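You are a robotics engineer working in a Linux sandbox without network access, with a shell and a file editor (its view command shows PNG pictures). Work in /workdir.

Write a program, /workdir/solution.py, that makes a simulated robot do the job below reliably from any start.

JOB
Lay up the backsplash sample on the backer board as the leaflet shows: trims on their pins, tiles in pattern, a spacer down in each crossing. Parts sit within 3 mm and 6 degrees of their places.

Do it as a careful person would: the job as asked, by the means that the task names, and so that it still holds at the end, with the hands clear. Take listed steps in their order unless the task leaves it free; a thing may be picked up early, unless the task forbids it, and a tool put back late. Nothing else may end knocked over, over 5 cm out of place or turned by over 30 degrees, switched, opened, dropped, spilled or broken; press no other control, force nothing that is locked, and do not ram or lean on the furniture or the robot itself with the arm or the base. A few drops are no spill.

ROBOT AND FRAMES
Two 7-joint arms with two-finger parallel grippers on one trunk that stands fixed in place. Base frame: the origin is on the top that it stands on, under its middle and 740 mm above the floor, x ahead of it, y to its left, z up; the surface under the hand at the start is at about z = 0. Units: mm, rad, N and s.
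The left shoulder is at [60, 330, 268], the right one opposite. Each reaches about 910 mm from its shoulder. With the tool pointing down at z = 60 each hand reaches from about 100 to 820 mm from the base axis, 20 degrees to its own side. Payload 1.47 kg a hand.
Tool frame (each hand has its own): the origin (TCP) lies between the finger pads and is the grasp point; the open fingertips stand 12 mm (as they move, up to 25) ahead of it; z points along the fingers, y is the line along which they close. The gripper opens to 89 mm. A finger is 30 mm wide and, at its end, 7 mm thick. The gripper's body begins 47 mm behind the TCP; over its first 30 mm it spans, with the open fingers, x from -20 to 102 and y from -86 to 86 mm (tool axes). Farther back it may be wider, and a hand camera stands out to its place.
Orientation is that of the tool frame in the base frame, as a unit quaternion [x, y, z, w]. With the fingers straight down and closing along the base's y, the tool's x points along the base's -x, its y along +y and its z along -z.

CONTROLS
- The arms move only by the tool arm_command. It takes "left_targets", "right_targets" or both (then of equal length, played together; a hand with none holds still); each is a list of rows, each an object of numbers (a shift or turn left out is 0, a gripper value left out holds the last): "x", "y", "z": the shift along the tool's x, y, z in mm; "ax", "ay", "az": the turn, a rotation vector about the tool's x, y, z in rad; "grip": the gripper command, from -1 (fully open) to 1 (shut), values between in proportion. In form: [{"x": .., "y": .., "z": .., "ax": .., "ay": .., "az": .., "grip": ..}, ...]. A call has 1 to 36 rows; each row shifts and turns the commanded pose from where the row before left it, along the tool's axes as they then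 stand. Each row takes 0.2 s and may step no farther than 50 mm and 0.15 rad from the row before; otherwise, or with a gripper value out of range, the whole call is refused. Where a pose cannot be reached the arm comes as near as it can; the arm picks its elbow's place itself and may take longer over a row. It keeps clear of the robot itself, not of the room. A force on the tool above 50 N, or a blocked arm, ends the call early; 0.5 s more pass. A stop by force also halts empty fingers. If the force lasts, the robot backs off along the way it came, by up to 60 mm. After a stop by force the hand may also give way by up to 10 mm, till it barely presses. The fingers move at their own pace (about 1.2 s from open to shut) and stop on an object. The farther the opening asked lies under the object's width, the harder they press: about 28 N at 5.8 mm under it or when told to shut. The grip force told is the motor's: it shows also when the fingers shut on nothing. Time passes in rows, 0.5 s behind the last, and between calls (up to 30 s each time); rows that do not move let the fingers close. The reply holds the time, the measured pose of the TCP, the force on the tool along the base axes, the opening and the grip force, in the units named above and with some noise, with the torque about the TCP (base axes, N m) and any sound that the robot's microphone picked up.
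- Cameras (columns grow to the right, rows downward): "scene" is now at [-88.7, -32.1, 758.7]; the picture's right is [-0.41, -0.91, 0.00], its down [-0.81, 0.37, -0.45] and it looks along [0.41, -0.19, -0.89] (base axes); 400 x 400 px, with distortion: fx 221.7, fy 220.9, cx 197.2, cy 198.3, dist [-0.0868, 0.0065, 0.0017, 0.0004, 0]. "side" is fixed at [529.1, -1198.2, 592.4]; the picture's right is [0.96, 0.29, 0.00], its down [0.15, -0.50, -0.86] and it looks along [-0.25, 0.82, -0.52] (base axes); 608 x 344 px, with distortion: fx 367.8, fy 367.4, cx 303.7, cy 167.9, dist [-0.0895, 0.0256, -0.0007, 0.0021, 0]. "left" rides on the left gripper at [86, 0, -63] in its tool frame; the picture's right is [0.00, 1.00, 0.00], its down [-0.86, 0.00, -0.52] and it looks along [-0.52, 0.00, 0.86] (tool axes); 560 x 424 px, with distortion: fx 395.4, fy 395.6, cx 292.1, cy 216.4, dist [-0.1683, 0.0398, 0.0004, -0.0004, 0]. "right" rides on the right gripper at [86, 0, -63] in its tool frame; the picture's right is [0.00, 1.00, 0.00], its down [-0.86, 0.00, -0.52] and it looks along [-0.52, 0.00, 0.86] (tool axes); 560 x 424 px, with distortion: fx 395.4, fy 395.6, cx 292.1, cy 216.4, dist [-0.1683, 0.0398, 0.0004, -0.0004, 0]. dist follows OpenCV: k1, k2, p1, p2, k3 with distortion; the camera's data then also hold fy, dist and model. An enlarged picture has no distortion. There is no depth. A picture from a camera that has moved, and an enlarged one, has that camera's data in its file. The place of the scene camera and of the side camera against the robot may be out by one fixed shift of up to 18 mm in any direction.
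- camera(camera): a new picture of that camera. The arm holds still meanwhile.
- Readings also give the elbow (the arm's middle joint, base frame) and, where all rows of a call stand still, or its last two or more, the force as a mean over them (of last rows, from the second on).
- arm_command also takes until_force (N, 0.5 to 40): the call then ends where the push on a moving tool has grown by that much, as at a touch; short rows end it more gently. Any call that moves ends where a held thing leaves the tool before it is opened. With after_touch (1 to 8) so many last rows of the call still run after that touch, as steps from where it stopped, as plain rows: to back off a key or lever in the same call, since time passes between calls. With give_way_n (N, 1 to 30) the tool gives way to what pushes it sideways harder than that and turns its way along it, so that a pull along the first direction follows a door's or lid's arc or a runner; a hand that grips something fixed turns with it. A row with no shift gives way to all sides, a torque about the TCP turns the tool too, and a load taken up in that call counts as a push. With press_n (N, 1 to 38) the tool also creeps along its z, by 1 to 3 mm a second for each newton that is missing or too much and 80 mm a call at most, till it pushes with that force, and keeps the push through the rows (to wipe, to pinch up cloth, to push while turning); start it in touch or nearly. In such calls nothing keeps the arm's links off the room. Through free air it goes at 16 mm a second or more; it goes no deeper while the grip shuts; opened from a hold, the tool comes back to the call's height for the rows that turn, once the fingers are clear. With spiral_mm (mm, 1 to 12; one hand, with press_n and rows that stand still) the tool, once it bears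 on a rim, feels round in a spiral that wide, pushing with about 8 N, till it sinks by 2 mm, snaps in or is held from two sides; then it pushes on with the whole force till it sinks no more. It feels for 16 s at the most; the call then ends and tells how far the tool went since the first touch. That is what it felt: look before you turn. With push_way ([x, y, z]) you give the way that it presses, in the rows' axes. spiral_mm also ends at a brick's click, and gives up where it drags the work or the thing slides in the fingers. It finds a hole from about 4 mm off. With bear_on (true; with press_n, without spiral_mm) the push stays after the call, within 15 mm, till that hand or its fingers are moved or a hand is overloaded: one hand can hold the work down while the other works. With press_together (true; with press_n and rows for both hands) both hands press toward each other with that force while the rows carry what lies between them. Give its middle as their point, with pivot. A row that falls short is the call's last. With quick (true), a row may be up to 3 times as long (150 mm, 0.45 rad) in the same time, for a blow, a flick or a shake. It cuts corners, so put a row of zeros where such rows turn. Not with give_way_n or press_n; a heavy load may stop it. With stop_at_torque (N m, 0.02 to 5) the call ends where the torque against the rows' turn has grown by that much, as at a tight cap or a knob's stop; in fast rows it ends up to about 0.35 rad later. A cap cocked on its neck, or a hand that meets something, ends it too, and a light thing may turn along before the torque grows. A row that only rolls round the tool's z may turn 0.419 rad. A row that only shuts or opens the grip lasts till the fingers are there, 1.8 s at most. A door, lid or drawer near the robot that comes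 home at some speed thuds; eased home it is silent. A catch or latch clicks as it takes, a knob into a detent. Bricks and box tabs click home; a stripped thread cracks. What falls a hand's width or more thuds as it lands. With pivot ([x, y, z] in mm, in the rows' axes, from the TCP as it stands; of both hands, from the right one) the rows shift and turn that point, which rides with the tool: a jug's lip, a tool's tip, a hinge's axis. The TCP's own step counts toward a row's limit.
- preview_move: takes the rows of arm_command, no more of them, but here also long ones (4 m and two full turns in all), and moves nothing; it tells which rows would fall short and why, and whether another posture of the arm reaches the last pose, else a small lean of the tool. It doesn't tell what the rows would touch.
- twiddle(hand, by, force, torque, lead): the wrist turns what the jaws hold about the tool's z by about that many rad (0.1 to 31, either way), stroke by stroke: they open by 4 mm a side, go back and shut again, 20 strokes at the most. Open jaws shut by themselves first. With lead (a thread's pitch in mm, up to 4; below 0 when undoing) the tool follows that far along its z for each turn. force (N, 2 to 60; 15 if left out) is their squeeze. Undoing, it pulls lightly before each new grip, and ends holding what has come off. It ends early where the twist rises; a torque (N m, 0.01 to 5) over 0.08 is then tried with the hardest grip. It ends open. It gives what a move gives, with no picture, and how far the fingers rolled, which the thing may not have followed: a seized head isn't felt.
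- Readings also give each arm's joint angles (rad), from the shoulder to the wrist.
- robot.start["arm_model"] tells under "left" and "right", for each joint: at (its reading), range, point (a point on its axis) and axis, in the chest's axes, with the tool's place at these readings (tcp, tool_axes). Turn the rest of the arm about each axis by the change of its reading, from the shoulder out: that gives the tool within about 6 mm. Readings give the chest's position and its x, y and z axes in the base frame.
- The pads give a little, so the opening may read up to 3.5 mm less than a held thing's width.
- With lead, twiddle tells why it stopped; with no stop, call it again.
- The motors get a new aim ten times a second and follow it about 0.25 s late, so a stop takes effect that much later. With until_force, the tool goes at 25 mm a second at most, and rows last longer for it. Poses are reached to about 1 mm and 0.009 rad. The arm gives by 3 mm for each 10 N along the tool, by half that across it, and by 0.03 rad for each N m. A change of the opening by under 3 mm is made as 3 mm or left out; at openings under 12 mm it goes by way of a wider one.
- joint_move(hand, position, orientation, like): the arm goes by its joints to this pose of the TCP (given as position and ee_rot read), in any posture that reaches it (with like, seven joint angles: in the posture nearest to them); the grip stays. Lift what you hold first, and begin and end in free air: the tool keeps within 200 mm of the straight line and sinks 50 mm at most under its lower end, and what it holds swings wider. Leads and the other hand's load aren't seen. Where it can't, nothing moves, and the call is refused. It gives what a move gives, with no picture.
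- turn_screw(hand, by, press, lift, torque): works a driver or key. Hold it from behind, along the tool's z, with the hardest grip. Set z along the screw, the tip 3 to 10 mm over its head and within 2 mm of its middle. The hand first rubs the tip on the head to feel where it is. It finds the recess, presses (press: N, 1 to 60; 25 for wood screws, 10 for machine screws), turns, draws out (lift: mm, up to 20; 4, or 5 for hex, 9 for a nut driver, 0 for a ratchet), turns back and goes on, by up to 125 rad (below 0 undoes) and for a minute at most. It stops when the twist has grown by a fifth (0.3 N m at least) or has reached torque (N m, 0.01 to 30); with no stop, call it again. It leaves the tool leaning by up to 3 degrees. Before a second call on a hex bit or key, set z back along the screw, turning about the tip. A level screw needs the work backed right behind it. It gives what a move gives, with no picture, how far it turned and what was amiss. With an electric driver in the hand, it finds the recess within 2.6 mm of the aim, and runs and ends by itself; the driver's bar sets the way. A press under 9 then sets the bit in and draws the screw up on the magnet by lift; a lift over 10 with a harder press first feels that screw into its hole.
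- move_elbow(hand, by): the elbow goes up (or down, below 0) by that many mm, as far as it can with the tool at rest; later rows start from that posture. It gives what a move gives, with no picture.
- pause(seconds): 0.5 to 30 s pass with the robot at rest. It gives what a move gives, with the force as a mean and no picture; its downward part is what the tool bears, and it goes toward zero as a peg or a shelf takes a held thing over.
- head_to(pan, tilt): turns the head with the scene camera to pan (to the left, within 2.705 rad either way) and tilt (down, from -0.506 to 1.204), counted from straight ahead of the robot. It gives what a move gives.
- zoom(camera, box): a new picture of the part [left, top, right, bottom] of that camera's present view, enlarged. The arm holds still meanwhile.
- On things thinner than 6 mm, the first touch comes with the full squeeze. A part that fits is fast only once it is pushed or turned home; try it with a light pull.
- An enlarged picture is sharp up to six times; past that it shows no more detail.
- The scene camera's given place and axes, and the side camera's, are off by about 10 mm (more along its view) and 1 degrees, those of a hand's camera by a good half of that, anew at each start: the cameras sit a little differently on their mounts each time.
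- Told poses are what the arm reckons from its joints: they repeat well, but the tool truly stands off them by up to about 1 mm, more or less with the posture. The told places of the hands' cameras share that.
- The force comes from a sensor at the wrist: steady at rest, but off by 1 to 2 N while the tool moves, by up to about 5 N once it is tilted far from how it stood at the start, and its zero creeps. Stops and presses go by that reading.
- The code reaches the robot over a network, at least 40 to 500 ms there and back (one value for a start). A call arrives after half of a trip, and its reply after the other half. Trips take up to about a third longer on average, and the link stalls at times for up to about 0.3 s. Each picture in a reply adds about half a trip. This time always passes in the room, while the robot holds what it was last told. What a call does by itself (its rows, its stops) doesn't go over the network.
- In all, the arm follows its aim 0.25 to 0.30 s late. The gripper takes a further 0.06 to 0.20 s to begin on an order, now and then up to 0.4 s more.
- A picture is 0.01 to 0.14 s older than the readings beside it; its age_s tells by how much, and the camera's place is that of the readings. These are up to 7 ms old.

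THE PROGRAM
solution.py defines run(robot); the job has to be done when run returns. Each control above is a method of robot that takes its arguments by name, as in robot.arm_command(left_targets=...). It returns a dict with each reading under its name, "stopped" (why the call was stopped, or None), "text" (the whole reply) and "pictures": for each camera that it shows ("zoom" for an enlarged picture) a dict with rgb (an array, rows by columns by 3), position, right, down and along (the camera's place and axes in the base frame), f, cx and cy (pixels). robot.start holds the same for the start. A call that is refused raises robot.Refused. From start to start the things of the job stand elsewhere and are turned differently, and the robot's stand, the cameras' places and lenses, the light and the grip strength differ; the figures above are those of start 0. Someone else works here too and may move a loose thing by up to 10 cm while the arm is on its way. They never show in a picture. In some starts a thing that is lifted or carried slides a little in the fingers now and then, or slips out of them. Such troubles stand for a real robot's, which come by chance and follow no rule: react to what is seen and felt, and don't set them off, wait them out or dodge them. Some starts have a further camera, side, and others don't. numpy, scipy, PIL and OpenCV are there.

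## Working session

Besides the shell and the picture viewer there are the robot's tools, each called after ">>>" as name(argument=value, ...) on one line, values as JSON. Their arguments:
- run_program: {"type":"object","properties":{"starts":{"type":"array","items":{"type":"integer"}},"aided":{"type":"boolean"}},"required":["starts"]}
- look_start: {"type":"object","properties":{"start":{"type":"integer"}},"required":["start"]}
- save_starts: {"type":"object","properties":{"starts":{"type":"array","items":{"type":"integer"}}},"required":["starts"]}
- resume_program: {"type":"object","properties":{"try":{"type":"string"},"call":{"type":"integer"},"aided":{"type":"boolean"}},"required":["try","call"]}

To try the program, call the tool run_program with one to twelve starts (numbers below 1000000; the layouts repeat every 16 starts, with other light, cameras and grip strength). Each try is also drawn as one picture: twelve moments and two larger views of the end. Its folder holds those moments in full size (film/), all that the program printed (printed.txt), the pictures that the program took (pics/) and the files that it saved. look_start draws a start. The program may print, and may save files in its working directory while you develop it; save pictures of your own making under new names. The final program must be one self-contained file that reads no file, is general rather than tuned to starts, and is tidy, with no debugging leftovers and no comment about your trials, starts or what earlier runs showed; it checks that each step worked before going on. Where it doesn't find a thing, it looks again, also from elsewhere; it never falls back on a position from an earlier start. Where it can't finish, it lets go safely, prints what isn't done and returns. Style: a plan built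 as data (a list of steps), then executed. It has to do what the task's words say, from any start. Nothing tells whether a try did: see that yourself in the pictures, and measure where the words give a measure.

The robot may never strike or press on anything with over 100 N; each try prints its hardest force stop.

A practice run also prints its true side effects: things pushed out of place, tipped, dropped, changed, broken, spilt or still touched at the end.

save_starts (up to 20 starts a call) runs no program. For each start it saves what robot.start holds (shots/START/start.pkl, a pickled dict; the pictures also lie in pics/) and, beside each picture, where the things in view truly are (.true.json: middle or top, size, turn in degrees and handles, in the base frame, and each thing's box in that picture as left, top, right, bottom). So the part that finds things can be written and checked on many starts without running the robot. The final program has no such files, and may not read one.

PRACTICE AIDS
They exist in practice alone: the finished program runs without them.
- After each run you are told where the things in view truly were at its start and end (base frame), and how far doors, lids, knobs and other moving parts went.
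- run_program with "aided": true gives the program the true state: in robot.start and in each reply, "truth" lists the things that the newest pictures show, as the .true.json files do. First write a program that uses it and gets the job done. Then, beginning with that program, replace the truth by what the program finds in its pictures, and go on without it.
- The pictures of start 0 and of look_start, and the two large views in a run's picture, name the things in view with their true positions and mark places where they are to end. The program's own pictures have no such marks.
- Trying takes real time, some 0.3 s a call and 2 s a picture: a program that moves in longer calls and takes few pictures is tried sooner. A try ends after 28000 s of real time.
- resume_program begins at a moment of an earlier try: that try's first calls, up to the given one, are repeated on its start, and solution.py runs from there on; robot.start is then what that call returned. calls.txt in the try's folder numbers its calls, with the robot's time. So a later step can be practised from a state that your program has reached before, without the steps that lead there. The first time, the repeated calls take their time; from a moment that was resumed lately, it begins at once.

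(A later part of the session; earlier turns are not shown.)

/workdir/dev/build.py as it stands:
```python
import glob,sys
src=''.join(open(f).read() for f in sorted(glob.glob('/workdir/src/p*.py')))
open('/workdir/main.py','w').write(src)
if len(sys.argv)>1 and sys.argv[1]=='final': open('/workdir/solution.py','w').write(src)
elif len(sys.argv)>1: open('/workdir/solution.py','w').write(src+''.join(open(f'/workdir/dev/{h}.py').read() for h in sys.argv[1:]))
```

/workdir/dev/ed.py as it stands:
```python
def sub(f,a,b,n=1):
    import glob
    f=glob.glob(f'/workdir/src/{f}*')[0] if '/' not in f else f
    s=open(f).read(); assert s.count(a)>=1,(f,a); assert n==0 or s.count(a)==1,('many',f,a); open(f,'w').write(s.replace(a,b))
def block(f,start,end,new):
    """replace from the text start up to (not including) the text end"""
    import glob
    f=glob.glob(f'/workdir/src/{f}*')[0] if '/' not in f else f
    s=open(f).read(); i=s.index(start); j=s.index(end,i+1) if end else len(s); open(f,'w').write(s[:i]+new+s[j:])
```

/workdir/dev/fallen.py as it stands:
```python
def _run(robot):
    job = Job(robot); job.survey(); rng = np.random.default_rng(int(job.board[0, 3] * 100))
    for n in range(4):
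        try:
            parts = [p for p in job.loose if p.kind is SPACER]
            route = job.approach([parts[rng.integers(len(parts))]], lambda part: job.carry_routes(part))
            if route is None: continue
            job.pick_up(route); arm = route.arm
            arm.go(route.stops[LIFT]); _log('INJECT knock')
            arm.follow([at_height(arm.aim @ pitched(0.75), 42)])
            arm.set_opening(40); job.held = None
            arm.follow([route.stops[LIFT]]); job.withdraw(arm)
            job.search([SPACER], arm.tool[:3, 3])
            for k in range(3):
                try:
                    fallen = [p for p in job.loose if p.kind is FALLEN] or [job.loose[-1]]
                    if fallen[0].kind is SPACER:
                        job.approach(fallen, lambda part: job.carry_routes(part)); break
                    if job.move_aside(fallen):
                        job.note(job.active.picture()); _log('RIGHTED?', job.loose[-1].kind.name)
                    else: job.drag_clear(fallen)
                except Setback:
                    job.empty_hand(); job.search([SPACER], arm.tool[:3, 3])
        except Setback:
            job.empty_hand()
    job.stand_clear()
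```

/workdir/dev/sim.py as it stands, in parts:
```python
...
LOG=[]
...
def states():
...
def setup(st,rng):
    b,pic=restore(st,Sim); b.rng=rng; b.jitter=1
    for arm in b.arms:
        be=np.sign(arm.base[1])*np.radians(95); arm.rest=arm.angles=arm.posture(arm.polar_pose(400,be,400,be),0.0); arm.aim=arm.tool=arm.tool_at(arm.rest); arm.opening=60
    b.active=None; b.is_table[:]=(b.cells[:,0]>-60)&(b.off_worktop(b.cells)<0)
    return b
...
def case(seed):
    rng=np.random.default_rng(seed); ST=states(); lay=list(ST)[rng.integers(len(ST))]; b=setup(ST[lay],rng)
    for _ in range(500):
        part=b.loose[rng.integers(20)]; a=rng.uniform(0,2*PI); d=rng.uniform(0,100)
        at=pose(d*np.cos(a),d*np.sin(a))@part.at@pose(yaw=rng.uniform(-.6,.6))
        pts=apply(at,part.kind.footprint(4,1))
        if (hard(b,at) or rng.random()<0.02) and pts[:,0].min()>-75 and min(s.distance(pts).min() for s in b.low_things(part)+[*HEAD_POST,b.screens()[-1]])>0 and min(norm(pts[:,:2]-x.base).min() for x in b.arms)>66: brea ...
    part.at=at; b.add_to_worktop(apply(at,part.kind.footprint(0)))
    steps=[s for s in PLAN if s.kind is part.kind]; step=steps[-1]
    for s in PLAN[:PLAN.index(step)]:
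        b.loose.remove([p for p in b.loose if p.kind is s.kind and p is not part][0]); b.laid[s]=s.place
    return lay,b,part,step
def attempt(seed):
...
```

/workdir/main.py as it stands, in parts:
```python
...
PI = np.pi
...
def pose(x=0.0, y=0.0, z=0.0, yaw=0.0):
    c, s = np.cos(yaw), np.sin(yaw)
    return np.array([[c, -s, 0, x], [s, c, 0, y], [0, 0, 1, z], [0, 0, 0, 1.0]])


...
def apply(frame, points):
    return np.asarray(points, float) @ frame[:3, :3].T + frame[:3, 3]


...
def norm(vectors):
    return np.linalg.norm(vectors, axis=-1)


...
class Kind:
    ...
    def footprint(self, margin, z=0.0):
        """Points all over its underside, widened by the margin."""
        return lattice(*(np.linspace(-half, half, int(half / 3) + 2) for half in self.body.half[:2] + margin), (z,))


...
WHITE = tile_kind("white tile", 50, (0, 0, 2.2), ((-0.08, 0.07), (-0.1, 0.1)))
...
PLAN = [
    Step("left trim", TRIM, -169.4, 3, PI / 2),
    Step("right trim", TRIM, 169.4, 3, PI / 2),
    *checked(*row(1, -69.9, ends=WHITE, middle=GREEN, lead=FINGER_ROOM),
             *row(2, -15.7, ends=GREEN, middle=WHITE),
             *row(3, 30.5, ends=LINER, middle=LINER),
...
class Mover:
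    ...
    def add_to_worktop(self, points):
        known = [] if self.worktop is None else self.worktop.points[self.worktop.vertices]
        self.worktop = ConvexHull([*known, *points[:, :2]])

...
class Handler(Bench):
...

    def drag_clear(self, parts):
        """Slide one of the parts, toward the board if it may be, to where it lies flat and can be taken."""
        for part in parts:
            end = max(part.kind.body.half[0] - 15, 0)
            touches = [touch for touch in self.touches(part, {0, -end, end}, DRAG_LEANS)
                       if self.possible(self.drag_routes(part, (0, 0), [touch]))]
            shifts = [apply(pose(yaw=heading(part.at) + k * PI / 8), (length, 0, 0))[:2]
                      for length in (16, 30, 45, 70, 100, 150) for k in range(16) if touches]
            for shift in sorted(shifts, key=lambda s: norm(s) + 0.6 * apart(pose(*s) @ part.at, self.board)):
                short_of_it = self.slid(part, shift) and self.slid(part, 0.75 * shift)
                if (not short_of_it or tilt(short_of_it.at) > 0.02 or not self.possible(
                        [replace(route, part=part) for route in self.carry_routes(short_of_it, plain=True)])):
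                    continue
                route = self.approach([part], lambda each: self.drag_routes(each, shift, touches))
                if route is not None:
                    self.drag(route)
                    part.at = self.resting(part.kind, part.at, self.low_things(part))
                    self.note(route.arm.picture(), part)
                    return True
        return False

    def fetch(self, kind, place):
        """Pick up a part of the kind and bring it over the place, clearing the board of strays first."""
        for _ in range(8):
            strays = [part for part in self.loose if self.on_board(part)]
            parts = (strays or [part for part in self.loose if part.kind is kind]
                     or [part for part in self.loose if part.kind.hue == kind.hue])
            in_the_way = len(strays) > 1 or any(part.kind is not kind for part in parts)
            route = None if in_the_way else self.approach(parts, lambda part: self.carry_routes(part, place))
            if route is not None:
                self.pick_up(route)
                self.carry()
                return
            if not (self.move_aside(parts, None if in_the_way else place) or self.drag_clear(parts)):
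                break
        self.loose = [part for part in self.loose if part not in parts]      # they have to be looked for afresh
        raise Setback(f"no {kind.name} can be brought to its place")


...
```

```bash
cd /workdir && python3 - <<'E'
import sys; sys.path.insert(0,'dev')
from ed import *
sub('/workdir/dev/sim.py',"""        pts=apply(at,part""","""        if seed>=10000: at=pose(rng.uniform(-20,200),rng.uniform(-520,520),0,rng.uniform(0,2*PI))
        pts=apply(at,part""")
E
export OMP_NUM_THREADS=1; dev/S 10000 10200
```

```text
BAD 10001 L9 white tile (46.7,-233.9,0.0 y10.2) r97 0s SETBACK no white tile can be brought to its place | SETBACK no white tile can be brought to its place | SETBACK no white tile can be brought to its place | SETBACK no white tile can be brought to its place
ok  10004 L9 green tile (173.8,268.5,0.0 y0.1) r130 79s drag l lean 20 to (180.8,254.6,0.0 y-0.1) | drag l lean 20 to (189.3,241.5,0.0 y0.6) | pick r (219.4,243.2,24.1 y0.3)
ok  10011 L13 white tile (96.1,467.9,0.0 y148.9) r143 3s SETBACK a white tile lies otherwise than it seemed | pick lF (70.4,483.6,24.1 y149.0) | down (230.7,29.1,0.0 y0.2) | pick r (230.4,29.3,24.1 y0.9)
ok  10014 L7 white tile (41.1,511.8,0.0 y-158.6) r183 36s pick lF (27.2,507.5,24.1 y21.0) | down (227.9,54.4,0.0 y-88.5) | pick r (227.3,54.6,24.1 y91.5)
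ok  10015 L14 green tile (-8.6,-220.3,0.0 y154.1) r129 90s drag r lean 20 to (-0.2,-206.2,0.0 y154.4) | pick rF (-0.4,-207.0,24.1 y153.8) | down (110.9,-150.4,0.0 y-0.4) | pick rF (125.7,-150.1,24.1 y179.9)
ok  10123 L9 spacer (3.7,451.6,0.0 y-146.2) r134 83s travel-fail (25.0,728.6,400.0 y95.0)->(3.7,451.6,100.0 y78.8) | travel-fail (25.0,728.6,400.0 y95.0)->(3.7,451.6,100.0 y78.8) | travel-fail (25.0,728.6,400.0 y95.0)->(3.7,451.6,100.0 y78.8) | travel-fail (25.0,728.6,400.0 y95.0)->(3.7,451.6,100.0 y78.8) | trav
BAD 10126 L10 spacer (156.2,286.3,0.0 y-133.4) r106 0s SETBACK no spacer can be brought to its place | SETBACK no spacer can be brought to its place | SETBACK no spacer can be brought to its place | SETBACK no spacer can be brought to its place
BAD 10139 L14 spacer (61.4,424.9,0.0 y135.1) r95 0s SETBACK no spacer can be brought to its place | SETBACK no spacer can be brought to its place | SETBACK no spacer can be brought to its place | SETBACK no spacer can be brought to its place
BAD 10143 L13 spacer (143.4,-268.6,0.0 y168.3) r104 0s SETBACK no spacer can be brought to its place | SETBACK no spacer can be brought to its place | SETBACK no spacer can be brought to its place | SETBACK no spacer can be brought to its place
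BAD 10145 L7 spacer (112.4,408.4,0.0 y159.1) r94 0s SETBACK no spacer can be brought to its place | SETBACK no spacer can be brought to its place | SETBACK no spacer can be brought to its place | SETBACK no spacer can be brought to its place
ok  10146 L13 green tile (147.4,-374.4,0.0 y75.8) r98 1s follow-fail (100.7,-554.4,35.5 y-14.5) | drag r lean 20 to (110.9,-518.8,0.0 y75.5) | pick rF (111.5,-517.4,24.1 y75.6)
BAD 10148 L11 spacer (-19.4,74.6,0.0 y124.3) r268 155s travel-fail (25.0,728.6,400.0 y95.0)->(-20.2,74.1,117.5 y34.3) | travel-fail (25.0,728.6,400.0 y95.0)->(-19.6,73.7,117.5 y79.3) | travel-fail (25.0,728.6,400.0 y95.0)->(-20.2,74.1,117.5 y34.3) | travel-fail (25.0,728.6,400.0 y95.0)->(-20.2,74.1,117.5 y34.3) | 
ok  10149 L13 trim (159.8,507.4,0.0 y64.6) r203 13s drag l lean 20 to (166.5,492.3,-0.0 y64.9) | drag l lean 20 to (181.4,487.2,0.0 y64.9) | drag l lean 20 to (186.0,472.2,-0.0 y64.3) | drag l lean 20 to (190.6,455.7,-0.0 y64.2) | drag l lean 20 to (196.6,440.4,-0.0 y64.1) | drag l lean 20 to (202.3,425.8,-0.0 
BAD 10155 L12 spacer (119.0,-413.7,0.0 y172.8) r103 0s SETBACK no spacer can be brought to its place | SETBACK no spacer can be brought to its place | SETBACK no spacer can be brought to its place | SETBACK no spacer can be brought to its place
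ok  10157 L4 spacer (-18.7,-170.0,0.0 y-61.7) r178 9s pick r (-18.0,-164.2,38.9 y73.2) | down (151.9,-208.9,0.0 y-90.2) | pick rF (153.3,-208.5,37.1 y-45.4)
ok  10162 L12 spacer (-6.1,83.8,0.0 y-52.2) r255 33s travel-fail (25.0,728.6,400.0 y95.0)->(-9.5,88.2,100.0 y127.8) | travel-fail (25.0,728.6,400.0 y95.0)->(-9.5,88.2,100.0 y127.8) | SETBACK a spacer lies otherwise than it seemed | pick lF (-1.1,86.0,38.9 y37.5) | down (149.5,8.8,0.0 y-44.4) | pick l (147.9,9.1,
ok  10173 L11 green tile (5.5,-195.2,0.0 y-50.3) r145 38s pick rF (5.4,-195.7,24.1 y129.6) | down (353.7,-535.8,0.0 y2.8) | pick rF (353.7,-536.1,24.1 y2.5)
BAD 10174 L4 spacer (92.1,412.3,0.0 y-46.1) r88 0s SETBACK no spacer can be brought to its place | SETBACK no spacer can be brought to its place | SETBACK no spacer can be brought to its place | SETBACK no spacer can be brought to its place
ok  10175 L7 white tile (-7.7,191.8,0.0 y21.0) r154 21s SETBACK a white tile lies otherwise than it seemed | pick lF (6.8,197.8,24.1 y-158.8) | down (191.0,-66.6,0.0 y-43.5) | pick r (189.7,-67.7,24.1 y135.8)
ok  10176 L9 blue liner (-10.3,-132.6,0.0 y-66.8) r209 7s travel-fail (25.0,728.6,400.0 y95.0)->(-11.2,-132.3,98.5 y-21.8) | travel-fail (25.0,728.6,400.0 y95.0)->(-11.2,-132.3,98.5 y158.2) | drag r lean 20 to (10.5,-111.4,0.0 y-66.9) | pick r (11.4,-112.6,25.8 y-66.9)
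ok  10178 L11 white tile (-9.0,169.6,0.0 y-98.6) r175 13s SETBACK a white tile lies otherwise than it seemed | pick lF (-7.5,183.9,24.1 y-98.9) | down (287.9,-18.4,0.0 y-87.2) | pick r (287.9,-17.6,24.1 y92.8)
BAD 10185 L10 blue liner (5.0,-247.1,0.0 y-163.2) r99 6s SETBACK no blue liner can be brought to its place | SETBACK no blue liner can be brought to its place | SETBACK no blue liner can be brought to its place | SETBACK no blue liner can be brought to its place
BAD 10189 L8 spacer (136.7,-368.4,0.0 y85.8) r86 0s SETBACK no spacer can be brought to its place | SETBACK no spacer can be brought to its place | SETBACK no spacer can be brought to its place | SETBACK no spacer can be brought to its place
```

```bash
cd /workdir && python3 - <<'E'
import sys; sys.path.insert(0,'dev')
from ed import *
sub('p7','''    def drag_clear(self, parts):
        """Slide one of the parts, toward the board if it may be, to where it lies flat and can be taken."""''','''    def drag_clear(self, parts, by):
        """Slide one of the parts about that far, best toward the board, to where it lies flat and can be taken."""''')
sub('p7','key=lambda s: norm(s) + 0.6 *','key=lambda s: abs(norm(s) - by) + 0.6 *')
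sub('p7','''        for _ in range(8):
            strays''','''        for attempt in range(8):
            strays''')
sub('p7','or self.drag_clear(parts)):','or self.drag_clear(parts, min(25 + 20 * attempt, 70))):')
sub('/workdir/dev/fallen.py','job.drag_clear(fallen)','job.drag_clear(fallen, 25)')
E
python3 dev/build.py; export OMP_NUM_THREADS=1; (V=1 W=600 python3 dev/sim.py 10149,10004,10015 & V=1 W=600 python3 dev/sim.py 184,10146,10176; wait); V=1 python3 - <<'E'
import sys; sys.path.insert(0,'/workdir/dev')
from sim import *
import sim
oc=sim.case
for at in (pose(84.3,-4,0,np.radians(92.8)),pose(13.6,132.5,0,np.radians(101.8)),pose(60,0,0,np.radians(90)),pose(70,30,0,np.radians(60))):
    def case(seed):
        rng=np.random.default_rng(0); b=setup(states()[0],rng); part=[p for p in b.loose if p.kind is WHITE][0]; part.at=at; b.add_to_worktop(apply(at,part.kind.footprint(0)))
        step=[s for s in PLAN if s.kind is WHITE][-1]
        for s in PLAN[:PLAN.index(step)]:
            b.loose.remove([p for p in b.loose if p.kind is s.kind and p is not part][0]); b.laid[s]=s.place
        return 0,b,part,step
    sim.case=case; print(attempt(0),LOG)
E
```

```text
ok  10149 L13 trim (159.8,507.4,0.0 y64.6) r203 5s drag l lean 20 to (181.3,485.2,-0.0 y64.9) | drag l lean 20 to (197.1,444.5,0.0 y64.9) | drag l lean 20 to (220.0,378.6,0.0 y64.3) | drag l lean 20 to (215.5,307.4,0.0 y64.2) | drag l lean 20 to (286.0,303.2,0.0 y64.1) | pick r (288.5,308.3,26.8 y64.6)
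ok  184 L8 white tile (-12.2,169.9,0.0 y93.6) r176 26s drag r lean 20 to (15.3,183.0,0.0 y93.7) | pick lF (16.4,184.6,24.1 y-86.7) | down (196.8,-34.3,0.0 y-1.6) | pick r (197.1,-34.1,24.1 y-1.4)
ok  10146 L13 green tile (147.4,-374.4,0.0 y75.8) r98 1s follow-fail (100.7,-554.4,35.5 y-14.5) | drag r lean 20 to (110.9,-518.8,0.0 y75.5) | pick rF (111.5,-517.4,24.1 y75.6)
ok  10176 L9 blue liner (-10.3,-132.6,0.0 y-66.8) r209 6s travel-fail (25.0,728.6,400.0 y95.0)->(-11.2,-132.3,98.5 y-21.8) | travel-fail (25.0,728.6,400.0 y95.0)->(-11.2,-132.3,98.5 y158.2) | drag r lean 20 to (10.5,-111.4,0.0 y-66.9) | pick r (11.4,-112.6,25.8 y-66.9)
bad 0 of 3  mean cpu 11.3
ok  10004 L9 green tile (173.8,268.5,0.0 y0.1) r130 31s drag l lean 20 to (186.2,241.7,0.0 y-0.1) | pick r (218.5,243.6,24.1 y0.6)
ok  10015 L14 green tile (-8.6,-220.3,0.0 y154.1) r129 81s drag r lean 20 to (5.9,-193.6,0.0 y154.4) | pick rF (5.7,-194.4,24.1 y153.8)
bad 0 of 3  mean cpu 38.9
(True, '0 L0 white tile (84.3,-4.0,0.0 y92.8) r327', 0.657395299) ['drag l lean 0 to (112.6,-14.2,0.0 y93.0)', 'pick r (113.6,-13.9,24.1 y92.9)']
(True, '0 L0 white tile (13.6,132.5,0.0 y101.8) r203', 1.6260048699999998) ['drag r lean 20 to (30.6,107.6,0.0 y102.0)', 'pick l (31.6,107.9,24.1 y101.9)', 'down (225.4,-32.9,0.0 y-1.1)', 'pick r (224.5,-33.3,24.1 y-1.1)']
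(True, '0 L0 white tile (60.0,0.0,0.0 y90.0) r330', 0.46024692999999983) ['drag r lean 20 to (124.8,-26.9,0.0 y90.2)', 'pick r (125.7,-26.6,24.1 y90.1)']
(True, '0 L0 white tile (70.0,30.0,0.0 y60.0) r300', 1.9309461589999999) ['pick r (85.0,55.9,24.1 y60.2)', 'down (265.4,-33.6,0.0 y-1.1)', 'pick r (265.5,-34.0,24.1 y179.0)']
```

```bash
cd /workdir && python3 dev/build.py hook job
```

```text
(no output)
```

>>> run_program(starts=[209,213,210,214,212,215])

```text
start 209: the program ran to its end; ended at 2037 s after 1339 calls; force stops 1, the hardest at 50 N; side effects: none; picture: runs/017_start209/film.png
truly, at the start (base frame, mm): backer board middle [312.0, -190.0, 11.0], turned -90.0 degrees; edge trim middle [309.0, -580.0, 6.0], turned -84.0 degrees; edge trim middle [320.0, -622.0, 6.0], turned -90.0 degrees; wall tile middle [70.0, -163.0, 5.0], turned -163.0 degrees; wall tile middle [506.0, 255.0, 5.0], turned 63.0 degrees; wall tile middle [165.0, 197.0, 5.0], turned 170.0 degrees; wall tile middle [539.0, 67.0, 5.0], turned 173.0 degrees; wall tile middle [179.0, 289.0, 5.0], turned -168.0 degrees; wall tile middle [327.0, 265.0, 5.0], turned -60.0 degrees; liner tile middle [424.0, -492.0, 5.0], turned 106.0 degrees; liner tile middle [358.0, -672.0, 5.0], turned -10.0 degrees; liner tile middle [235.0, -478.0, 5.0], turned 109.0 degrees; wall tile middle [152.0, 95.0, 5.0], turned 171.0 degrees; wall tile middle [290.0, 68.0, 5.0], turned -109.0 degrees; wall tile middle [144.0, -56.0, 5.0], turned -92.0 degrees; cross spacer middle [472.0, -61.0, 14.0], turned -164.0 degrees
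truly, at the end (base frame, mm): backer board middle [312.0, -190.0, 11.0], turned -90.0 degrees; edge trim middle [316.0, -20.0, 19.0], turned -90.0 degrees; edge trim middle [316.0, -360.0, 19.0], turned -90.0 degrees; wall tile middle [242.0, -300.0, 17.0], turned -90.0 degrees; wall tile middle [390.0, -191.0, 17.0], turned 90.0 degrees; wall tile middle [389.0, -81.0, 17.0], turned 90.0 degrees; wall tile middle [297.0, -300.0, 17.0], turned 90.0 degrees; wall tile middle [389.0, -298.0, 17.0], turned 90.0 degrees; wall tile middle [296.0, -80.0, 17.0], turned -90.0 degrees; liner tile middle [342.0, -80.0, 17.0], turned 90.0 degrees; liner tile middle [343.0, -298.0, 17.0], turned -90.0 degrees; liner tile middle [343.0, -190.0, 17.0], turned 90.0 degrees; wall tile middle [297.0, -188.0, 17.0], turned 90.0 degrees; wall tile middle [242.0, -190.0, 17.0], turned -90.0 degrees; wall tile middle [243.0, -81.0, 17.0], turned -90.0 degrees; cross spacer middle [301.0, -237.0, 30.0], turned 171.0 degrees
Stopped: no spacer can be brought to its place.
Not done: right spacer over row 3
2037.2 356 cpu 181 setbacks 13

start 213: the program ran to its end; ended at 867 s after 661 calls; force stops 0; side effects: none; picture: runs/017_start213/film.png
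truly, at the start (base frame, mm): backer board middle [422.0, -7.0, 11.0], turned -179.0 degrees; edge trim middle [38.0, -215.0, 6.0], turned -64.0 degrees; edge trim middle [-4.0, 173.0, 6.0], turned -34.0 degrees; wall tile middle [413.0, 208.0, 5.0], turned 32.0 degrees; wall tile middle [732.0, -273.0, 5.0], turned -169.0 degrees; wall tile middle [900.0, -227.0, 5.0], turned -79.0 degrees; wall tile middle [680.0, -159.0, 5.0], turned -177.0 degrees; wall tile middle [683.0, 36.0, 5.0], turned -86.0 degrees; wall tile middle [817.0, -91.0, 5.0], turned -135.0 degrees; liner tile middle [115.0, -2.0, 5.0], turned -174.0 degrees; liner tile middle [94.0, -81.0, 5.0], turned 164.0 degrees; liner tile middle [166.0, 134.0, 5.0], turned 180.0 degrees; wall tile middle [744.0, 234.0, 5.0], turned 151.0 degrees; wall tile middle [687.0, -71.0, 5.0], turned -165.0 degrees; wall tile middle [789.0, 85.0, 5.0], turned -10.0 degrees; cross spacer middle [589.0, -170.0, 14.0], turned -179.0 degrees
truly, at the end (base frame, mm): backer board middle [422.0, -7.0, 11.0], turned -179.0 degrees; edge trim middle [591.0, -7.0, 19.0], turned 1.0 degrees; edge trim middle [252.0, -13.0, 19.0], turned 1.0 degrees; wall tile middle [529.0, 65.0, 17.0], turned 1.0 degrees; wall tile middle [314.0, 7.0, 17.0], turned -179.0 degrees; wall tile middle [900.0, -227.0, 5.0], turned -79.0 degrees; wall tile middle [420.0, 62.0, 17.0], turned -179.0 degrees; wall tile middle [312.0, 60.0, 17.0], turned 1.0 degrees; wall tile middle [817.0, -91.0, 5.0], turned -135.0 degrees; liner tile middle [314.0, -40.0, 17.0], turned -179.0 degrees; liner tile middle [531.0, -36.0, 17.0], turned 1.0 degrees; liner tile middle [422.0, -38.0, 17.0], turned -179.0 degrees; wall tile middle [421.0, 8.0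, 17.0], turned -179.0 degrees; wall tile middle [530.0, 10.0, 17.0], turned -179.0 degrees; wall tile middle [531.0, -82.0, 17.0], turned -179.0 degrees; cross spacer middle [589.0, -170.0, 14.0], turned -179.0 degrees
Stopped: the green tile does not lie where it was put.
Not done: right green tile of row 2; right white tile of row 4; middle green tile of row 4; left spacer over row 1; right spacer over row 1; left spacer over row 2; right spacer over row 2; left spacer over row 3; right spacer over row 3
866.9 189 cpu 100 setbacks 11

start 210: the program ran to its end; ended at 1455 s after 1035 calls; force stops 2, the hardest at 59 N; side effects: none; picture: runs/017_start210/film.png
truly, at the start (base frame, mm): backer board middle [307.0, -209.0, 11.0], turned -91.0 degrees; edge trim middle [340.0, -569.0, 6.0], turned -89.0 degrees; edge trim middle [269.0, -608.0, 6.0], turned 90.0 degrees; wall tile middle [245.0, -479.0, 5.0], turned -120.0 degrees; wall tile middle [448.0, 200.0, 5.0], turned -88.0 degrees; wall tile middle [298.0, 203.0, 5.0], turned -100.0 degrees; wall tile middle [563.0, 295.0, 5.0], turned 73.0 degrees; wall tile middle [279.0, 91.0, 5.0], turned 7.0 degrees; wall tile middle [375.0, 217.0, 5.0], turned -88.0 degrees; liner tile middle [462.0, -505.0, 5.0], turned 18.0 degrees; liner tile middle [355.0, -472.0, 5.0], turned -96.0 degrees; liner tile middle [107.0, -457.0, 5.0], turned -94.0 degrees; wall tile middle [191.0, 261.0, 5.0], turned -68.0 degrees; wall tile middle [412.0, 68.0, 5.0], turned -64.0 degrees; wall tile middle [140.0, -22.0, 5.0], turned 89.0 degrees; cross spacer middle [472.0, -41.0, 14.0], turned -98.0 degrees
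truly, at the end (base frame, mm): backer board middle [307.0, -209.0, 11.0], turned -91.0 degrees; edge trim middle [313.0, -39.0, 19.0], turned -91.0 degrees; edge trim middle [308.0, -378.0, 19.0], turned 89.0 degrees; wall tile middle [386.0, -102.0, 17.0], turned -91.0 degrees; wall tile middle [290.0, -317.0, 17.0], turned -91.0 degrees; wall tile middle [291.0, -209.0, 17.0], turned -91.0 degrees; wall tile middle [384.0, -210.0, 17.0], turned 89.0 degrees; wall tile middle [239.0, -99.0, 17.0], turned 89.0 degrees; wall tile middle [294.0, -99.0, 17.0], turned -90.0 degrees; liner tile middle [336.0, -318.0, 17.0], turned 89.0 degrees; liner tile middle [341.0, -100.0, 17.0], turned -91.0 degrees; liner tile middle [340.0, -211.0, 17.0], turned -94.0 degrees; wall tile middle [382.0, -318.0, 17.0], turned 89.0 degrees; wall tile middle [237.0, -208.0, 17.0], turned -91.0 degrees; wall tile middle [236.0, -316.0, 17.0], turned 89.0 degrees; cross spacer middle [265.0, -154.0, 27.0], turned -92.0 degrees
Stopped: the right hand did not get where it was sent.
Not done: left spacer over row 2; right spacer over row 2; left spacer over row 3; right spacer over row 3
1454.7 231 cpu 64 setbacks 13

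start 214: the program ran to its end; ended at 830 s after 662 calls; force stops 0; side effects: none; picture: runs/017_start214/film.png
truly, at the start (base frame, mm): backer board middle [316.0, -182.0, 11.0], turned -90.0 degrees; edge trim middle [374.0, -676.0, 6.0], turned 101.0 degrees; edge trim middle [358.0, -608.0, 6.0], turned -88.0 degrees; wall tile middle [180.0, -545.0, 5.0], turned 13.0 degrees; wall tile middle [445.0, 204.0, 5.0], turned -90.0 degrees; wall tile middle [296.0, 239.0, 5.0], turned -87.0 degrees; wall tile middle [225.0, 107.0, 5.0], turned -87.0 degrees; wall tile middle [108.0, -79.0, 5.0], turned 79.0 degrees; wall tile middle [377.0, 196.0, 5.0], turned -92.0 degrees; liner tile middle [463.0, -499.0, 5.0], turned 143.0 degrees; liner tile middle [371.0, -462.0, 5.0], turned -94.0 degrees; liner tile middle [297.0, -488.0, 5.0], turned -109.0 degrees; wall tile middle [308.0, 72.0, 5.0], turned -93.0 degrees; wall tile middle [489.0, 98.0, 5.0], turned 166.0 degrees; wall tile middle [13.0, 134.0, 5.0], turned -78.0 degrees; cross spacer middle [508.0, 231.0, 14.0], turned 172.0 degrees
truly, at the end (base frame, mm): backer board middle [316.0, -182.0, 11.0], turned -90.0 degrees; edge trim middle [319.0, -351.0, 19.0], turned 90.0 degrees; edge trim middle [320.0, -12.0, 19.0], turned -90.0 degrees; wall tile middle [393.0, -74.0, 17.0], turned 90.0 degrees; wall tile middle [301.0, -73.0, 17.0], turned -91.0 degrees; wall tile middle [300.0, -182.0, 17.0], turned -90.0 degrees; wall tile middle [392.0, -182.0, 17.0], turned -90.0 degrees; wall tile middle [245.0, -290.0, 17.0], turned 90.0 degrees; wall tile middle [246.0, -181.0, 17.0], turned -90.0 degrees; liner tile middle [346.0, -182.0, 17.0], turned 90.0 degrees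; liner tile middle [347.0, -73.0, 17.0], turned -91.0 degrees; liner tile middle [346.0, -290.0, 17.0], turned -90.0 degrees; wall tile middle [247.0, -72.0, 17.0], turned -91.0 degrees; wall tile middle [300.0, -290.0, 17.0], turned 90.0 degrees; wall tile middle [392.0, -290.0, 17.0], turned -90.0 degrees; cross spacer middle [365.0, -128.0, 27.0], turned 179.0 degrees
The sample is laid up.
829.5 158 cpu 35 setbacks 1

start 212: the program ran to its end; ended at 1085 s after 875 calls; force stops 0; side effects: none; picture: runs/017_start212/film.png
truly, at the start (base frame, mm): backer board middle [312.0, -290.0, 11.0], turned -90.0 degrees; edge trim middle [223.0, -714.0, 6.0], turned -93.0 degrees; edge trim middle [261.0, -773.0, 6.0], turned 100.0 degrees; wall tile middle [154.0, -538.0, 5.0], turned -19.0 degrees; wall tile middle [112.0, -5.0, 5.0], turned -66.0 degrees; wall tile middle [300.0, 180.0, 5.0], turned 83.0 degrees; wall tile middle [452.0, -27.0, 5.0], turned -99.0 degrees; wall tile middle [241.0, -19.0, 5.0], turned -110.0 degrees; wall tile middle [460.0, 181.0, 5.0], turned -143.0 degrees; liner tile middle [478.0, -621.0, 5.0], turned -68.0 degrees; liner tile middle [356.0, -581.0, 5.0], turned -89.0 degrees; liner tile middle [255.0, -585.0, 5.0], turned -101.0 degrees; wall tile middle [168.0, 135.0, 5.0], turned 55.0 degrees; wall tile middle [335.0, -2.0, 5.0], turned -91.0 degrees; wall tile middle [97.0, -158.0, 5.0], turned -39.0 degrees; cross spacer middle [537.0, 6.0, 14.0], turned 108.0 degrees
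truly, at the end (base frame, mm): backer board middle [312.0, -290.0, 11.0], turned -90.0 degrees; edge trim middle [316.0, -120.0, 19.0], turned -90.0 degrees; edge trim middle [316.0, -460.0, 19.0], turned 90.0 degrees; wall tile middle [242.0, -399.0, 17.0], turned -90.0 degrees; wall tile middle [112.0, -5.0, 5.0], turned -66.0 degrees; wall tile middle [300.0, 180.0, 5.0], turned 83.0 degrees; wall tile middle [452.0, -27.0, 5.0], turned -99.0 degrees; wall tile middle [243.0, -182.0, 17.0], turned -90.0 degrees; wall tile middle [460.0, 181.0, 5.0], turned -143.0 degrees; liner tile middle [478.0, -621.0, 5.0], turned -68.0 degrees; liner tile middle [356.0, -581.0, 5.0], turned -89.0 degrees; liner tile middle [255.0, -585.0, 5.0], turned -101.0 degrees; wall tile middle [108.0, 201.0, 5.0], turned 57.0 degrees; wall tile middle [335.0, -2.0, 5.0], turned -91.0 degrees; wall tile middle [96.0, -158.0, 5.0], turned -39.0 degrees; cross spacer middle [537.0, 6.0, 14.0], turned 108.0 degrees
Stopped: the white tile does not go down.
Not done: right white tile of row 1; middle green tile of row 1; left green tile of row 2; right green tile of row 2; middle white tile of row 2; left blue liner of row 3; right blue liner of row 3; middle blue liner of row 3; left white tile of row 4; right white tile of row 4; middle green tile of row 4; left spacer over row 1; right spacer over row 1; left spacer over row 2; right spacer over row 2; left spacer over row 3; right spacer over row 3
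1085.2 219 cpu 50 setbacks 14

start 215: the program ran to its end; ended at 1101 s after 916 calls; force stops 0; side effects: none; picture: runs/017_start215/film.png
truly, at the start (base frame, mm): backer board middle [280.0, -385.0, 11.0], turned -88.0 degrees; edge trim middle [190.0, -825.0, 6.0], turned 113.0 degrees; edge trim middle [8.0, -577.0, 6.0], turned 150.0 degrees; wall tile middle [258.0, -707.0, 5.0], turned 177.0 degrees; wall tile middle [465.0, 52.0, 5.0], turned 92.0 degrees; wall tile middle [290.0, 24.0, 5.0], turned -80.0 degrees; wall tile middle [453.0, -160.0, 5.0], turned -94.0 degrees; wall tile middle [579.0, -68.0, 5.0], turned -164.0 degrees; wall tile middle [366.0, 20.0, 5.0], turned -93.0 degrees; liner tile middle [442.0, -572.0, 5.0], turned -91.0 degrees; liner tile middle [486.0, -787.0, 5.0], turned 3.0 degrees; liner tile middle [399.0, -863.0, 5.0], turned -163.0 degrees; wall tile middle [129.0, 62.0, 5.0], turned 10.0 degrees; wall tile middle [333.0, -115.0, 5.0], turned -92.0 degrees; wall tile middle [62.0, -173.0, 5.0], turned 176.0 degrees; cross spacer middle [444.0, -309.0, 14.0], turned 142.0 degrees
truly, at the end (base frame, mm): backer board middle [280.0, -385.0, 11.0], turned -88.0 degrees; edge trim middle [278.0, -216.0, 19.0], turned 91.0 degrees; edge trim middle [288.0, -555.0, 19.0], turned 92.0 degrees; wall tile middle [214.0, -496.0, 17.0], turned 92.0 degrees; wall tile middle [261.0, -278.0, 17.0], turned 92.0 degrees; wall tile middle [207.0, -279.0, 17.0], turned -88.0 degrees; wall tile middle [268.0, -494.0, 17.0], turned -88.0 degrees; wall tile middle [265.0, -385.0, 17.0], turned -88.0 degrees; wall tile middle [357.0, -383.0, 17.0], turned -88.0 degrees; liner tile middle [307.0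, -276.0, 17.0], turned -88.0 degrees; liner tile middle [314.0, -492.0, 17.0], turned 92.0 degrees; liner tile middle [311.0, -384.0, 17.0], turned -88.0 degrees; wall tile middle [353.0, -275.0, 17.0], turned -88.0 degrees; wall tile middle [209.0, -388.0, 17.0], turned -88.0 degrees; wall tile middle [360.0, -491.0, 17.0], turned 92.0 degrees; cross spacer middle [238.0, -441.0, 27.0], turned -178.0 degrees
The sample is laid up.
1101.1 225 cpu 68 setbacks 8
```

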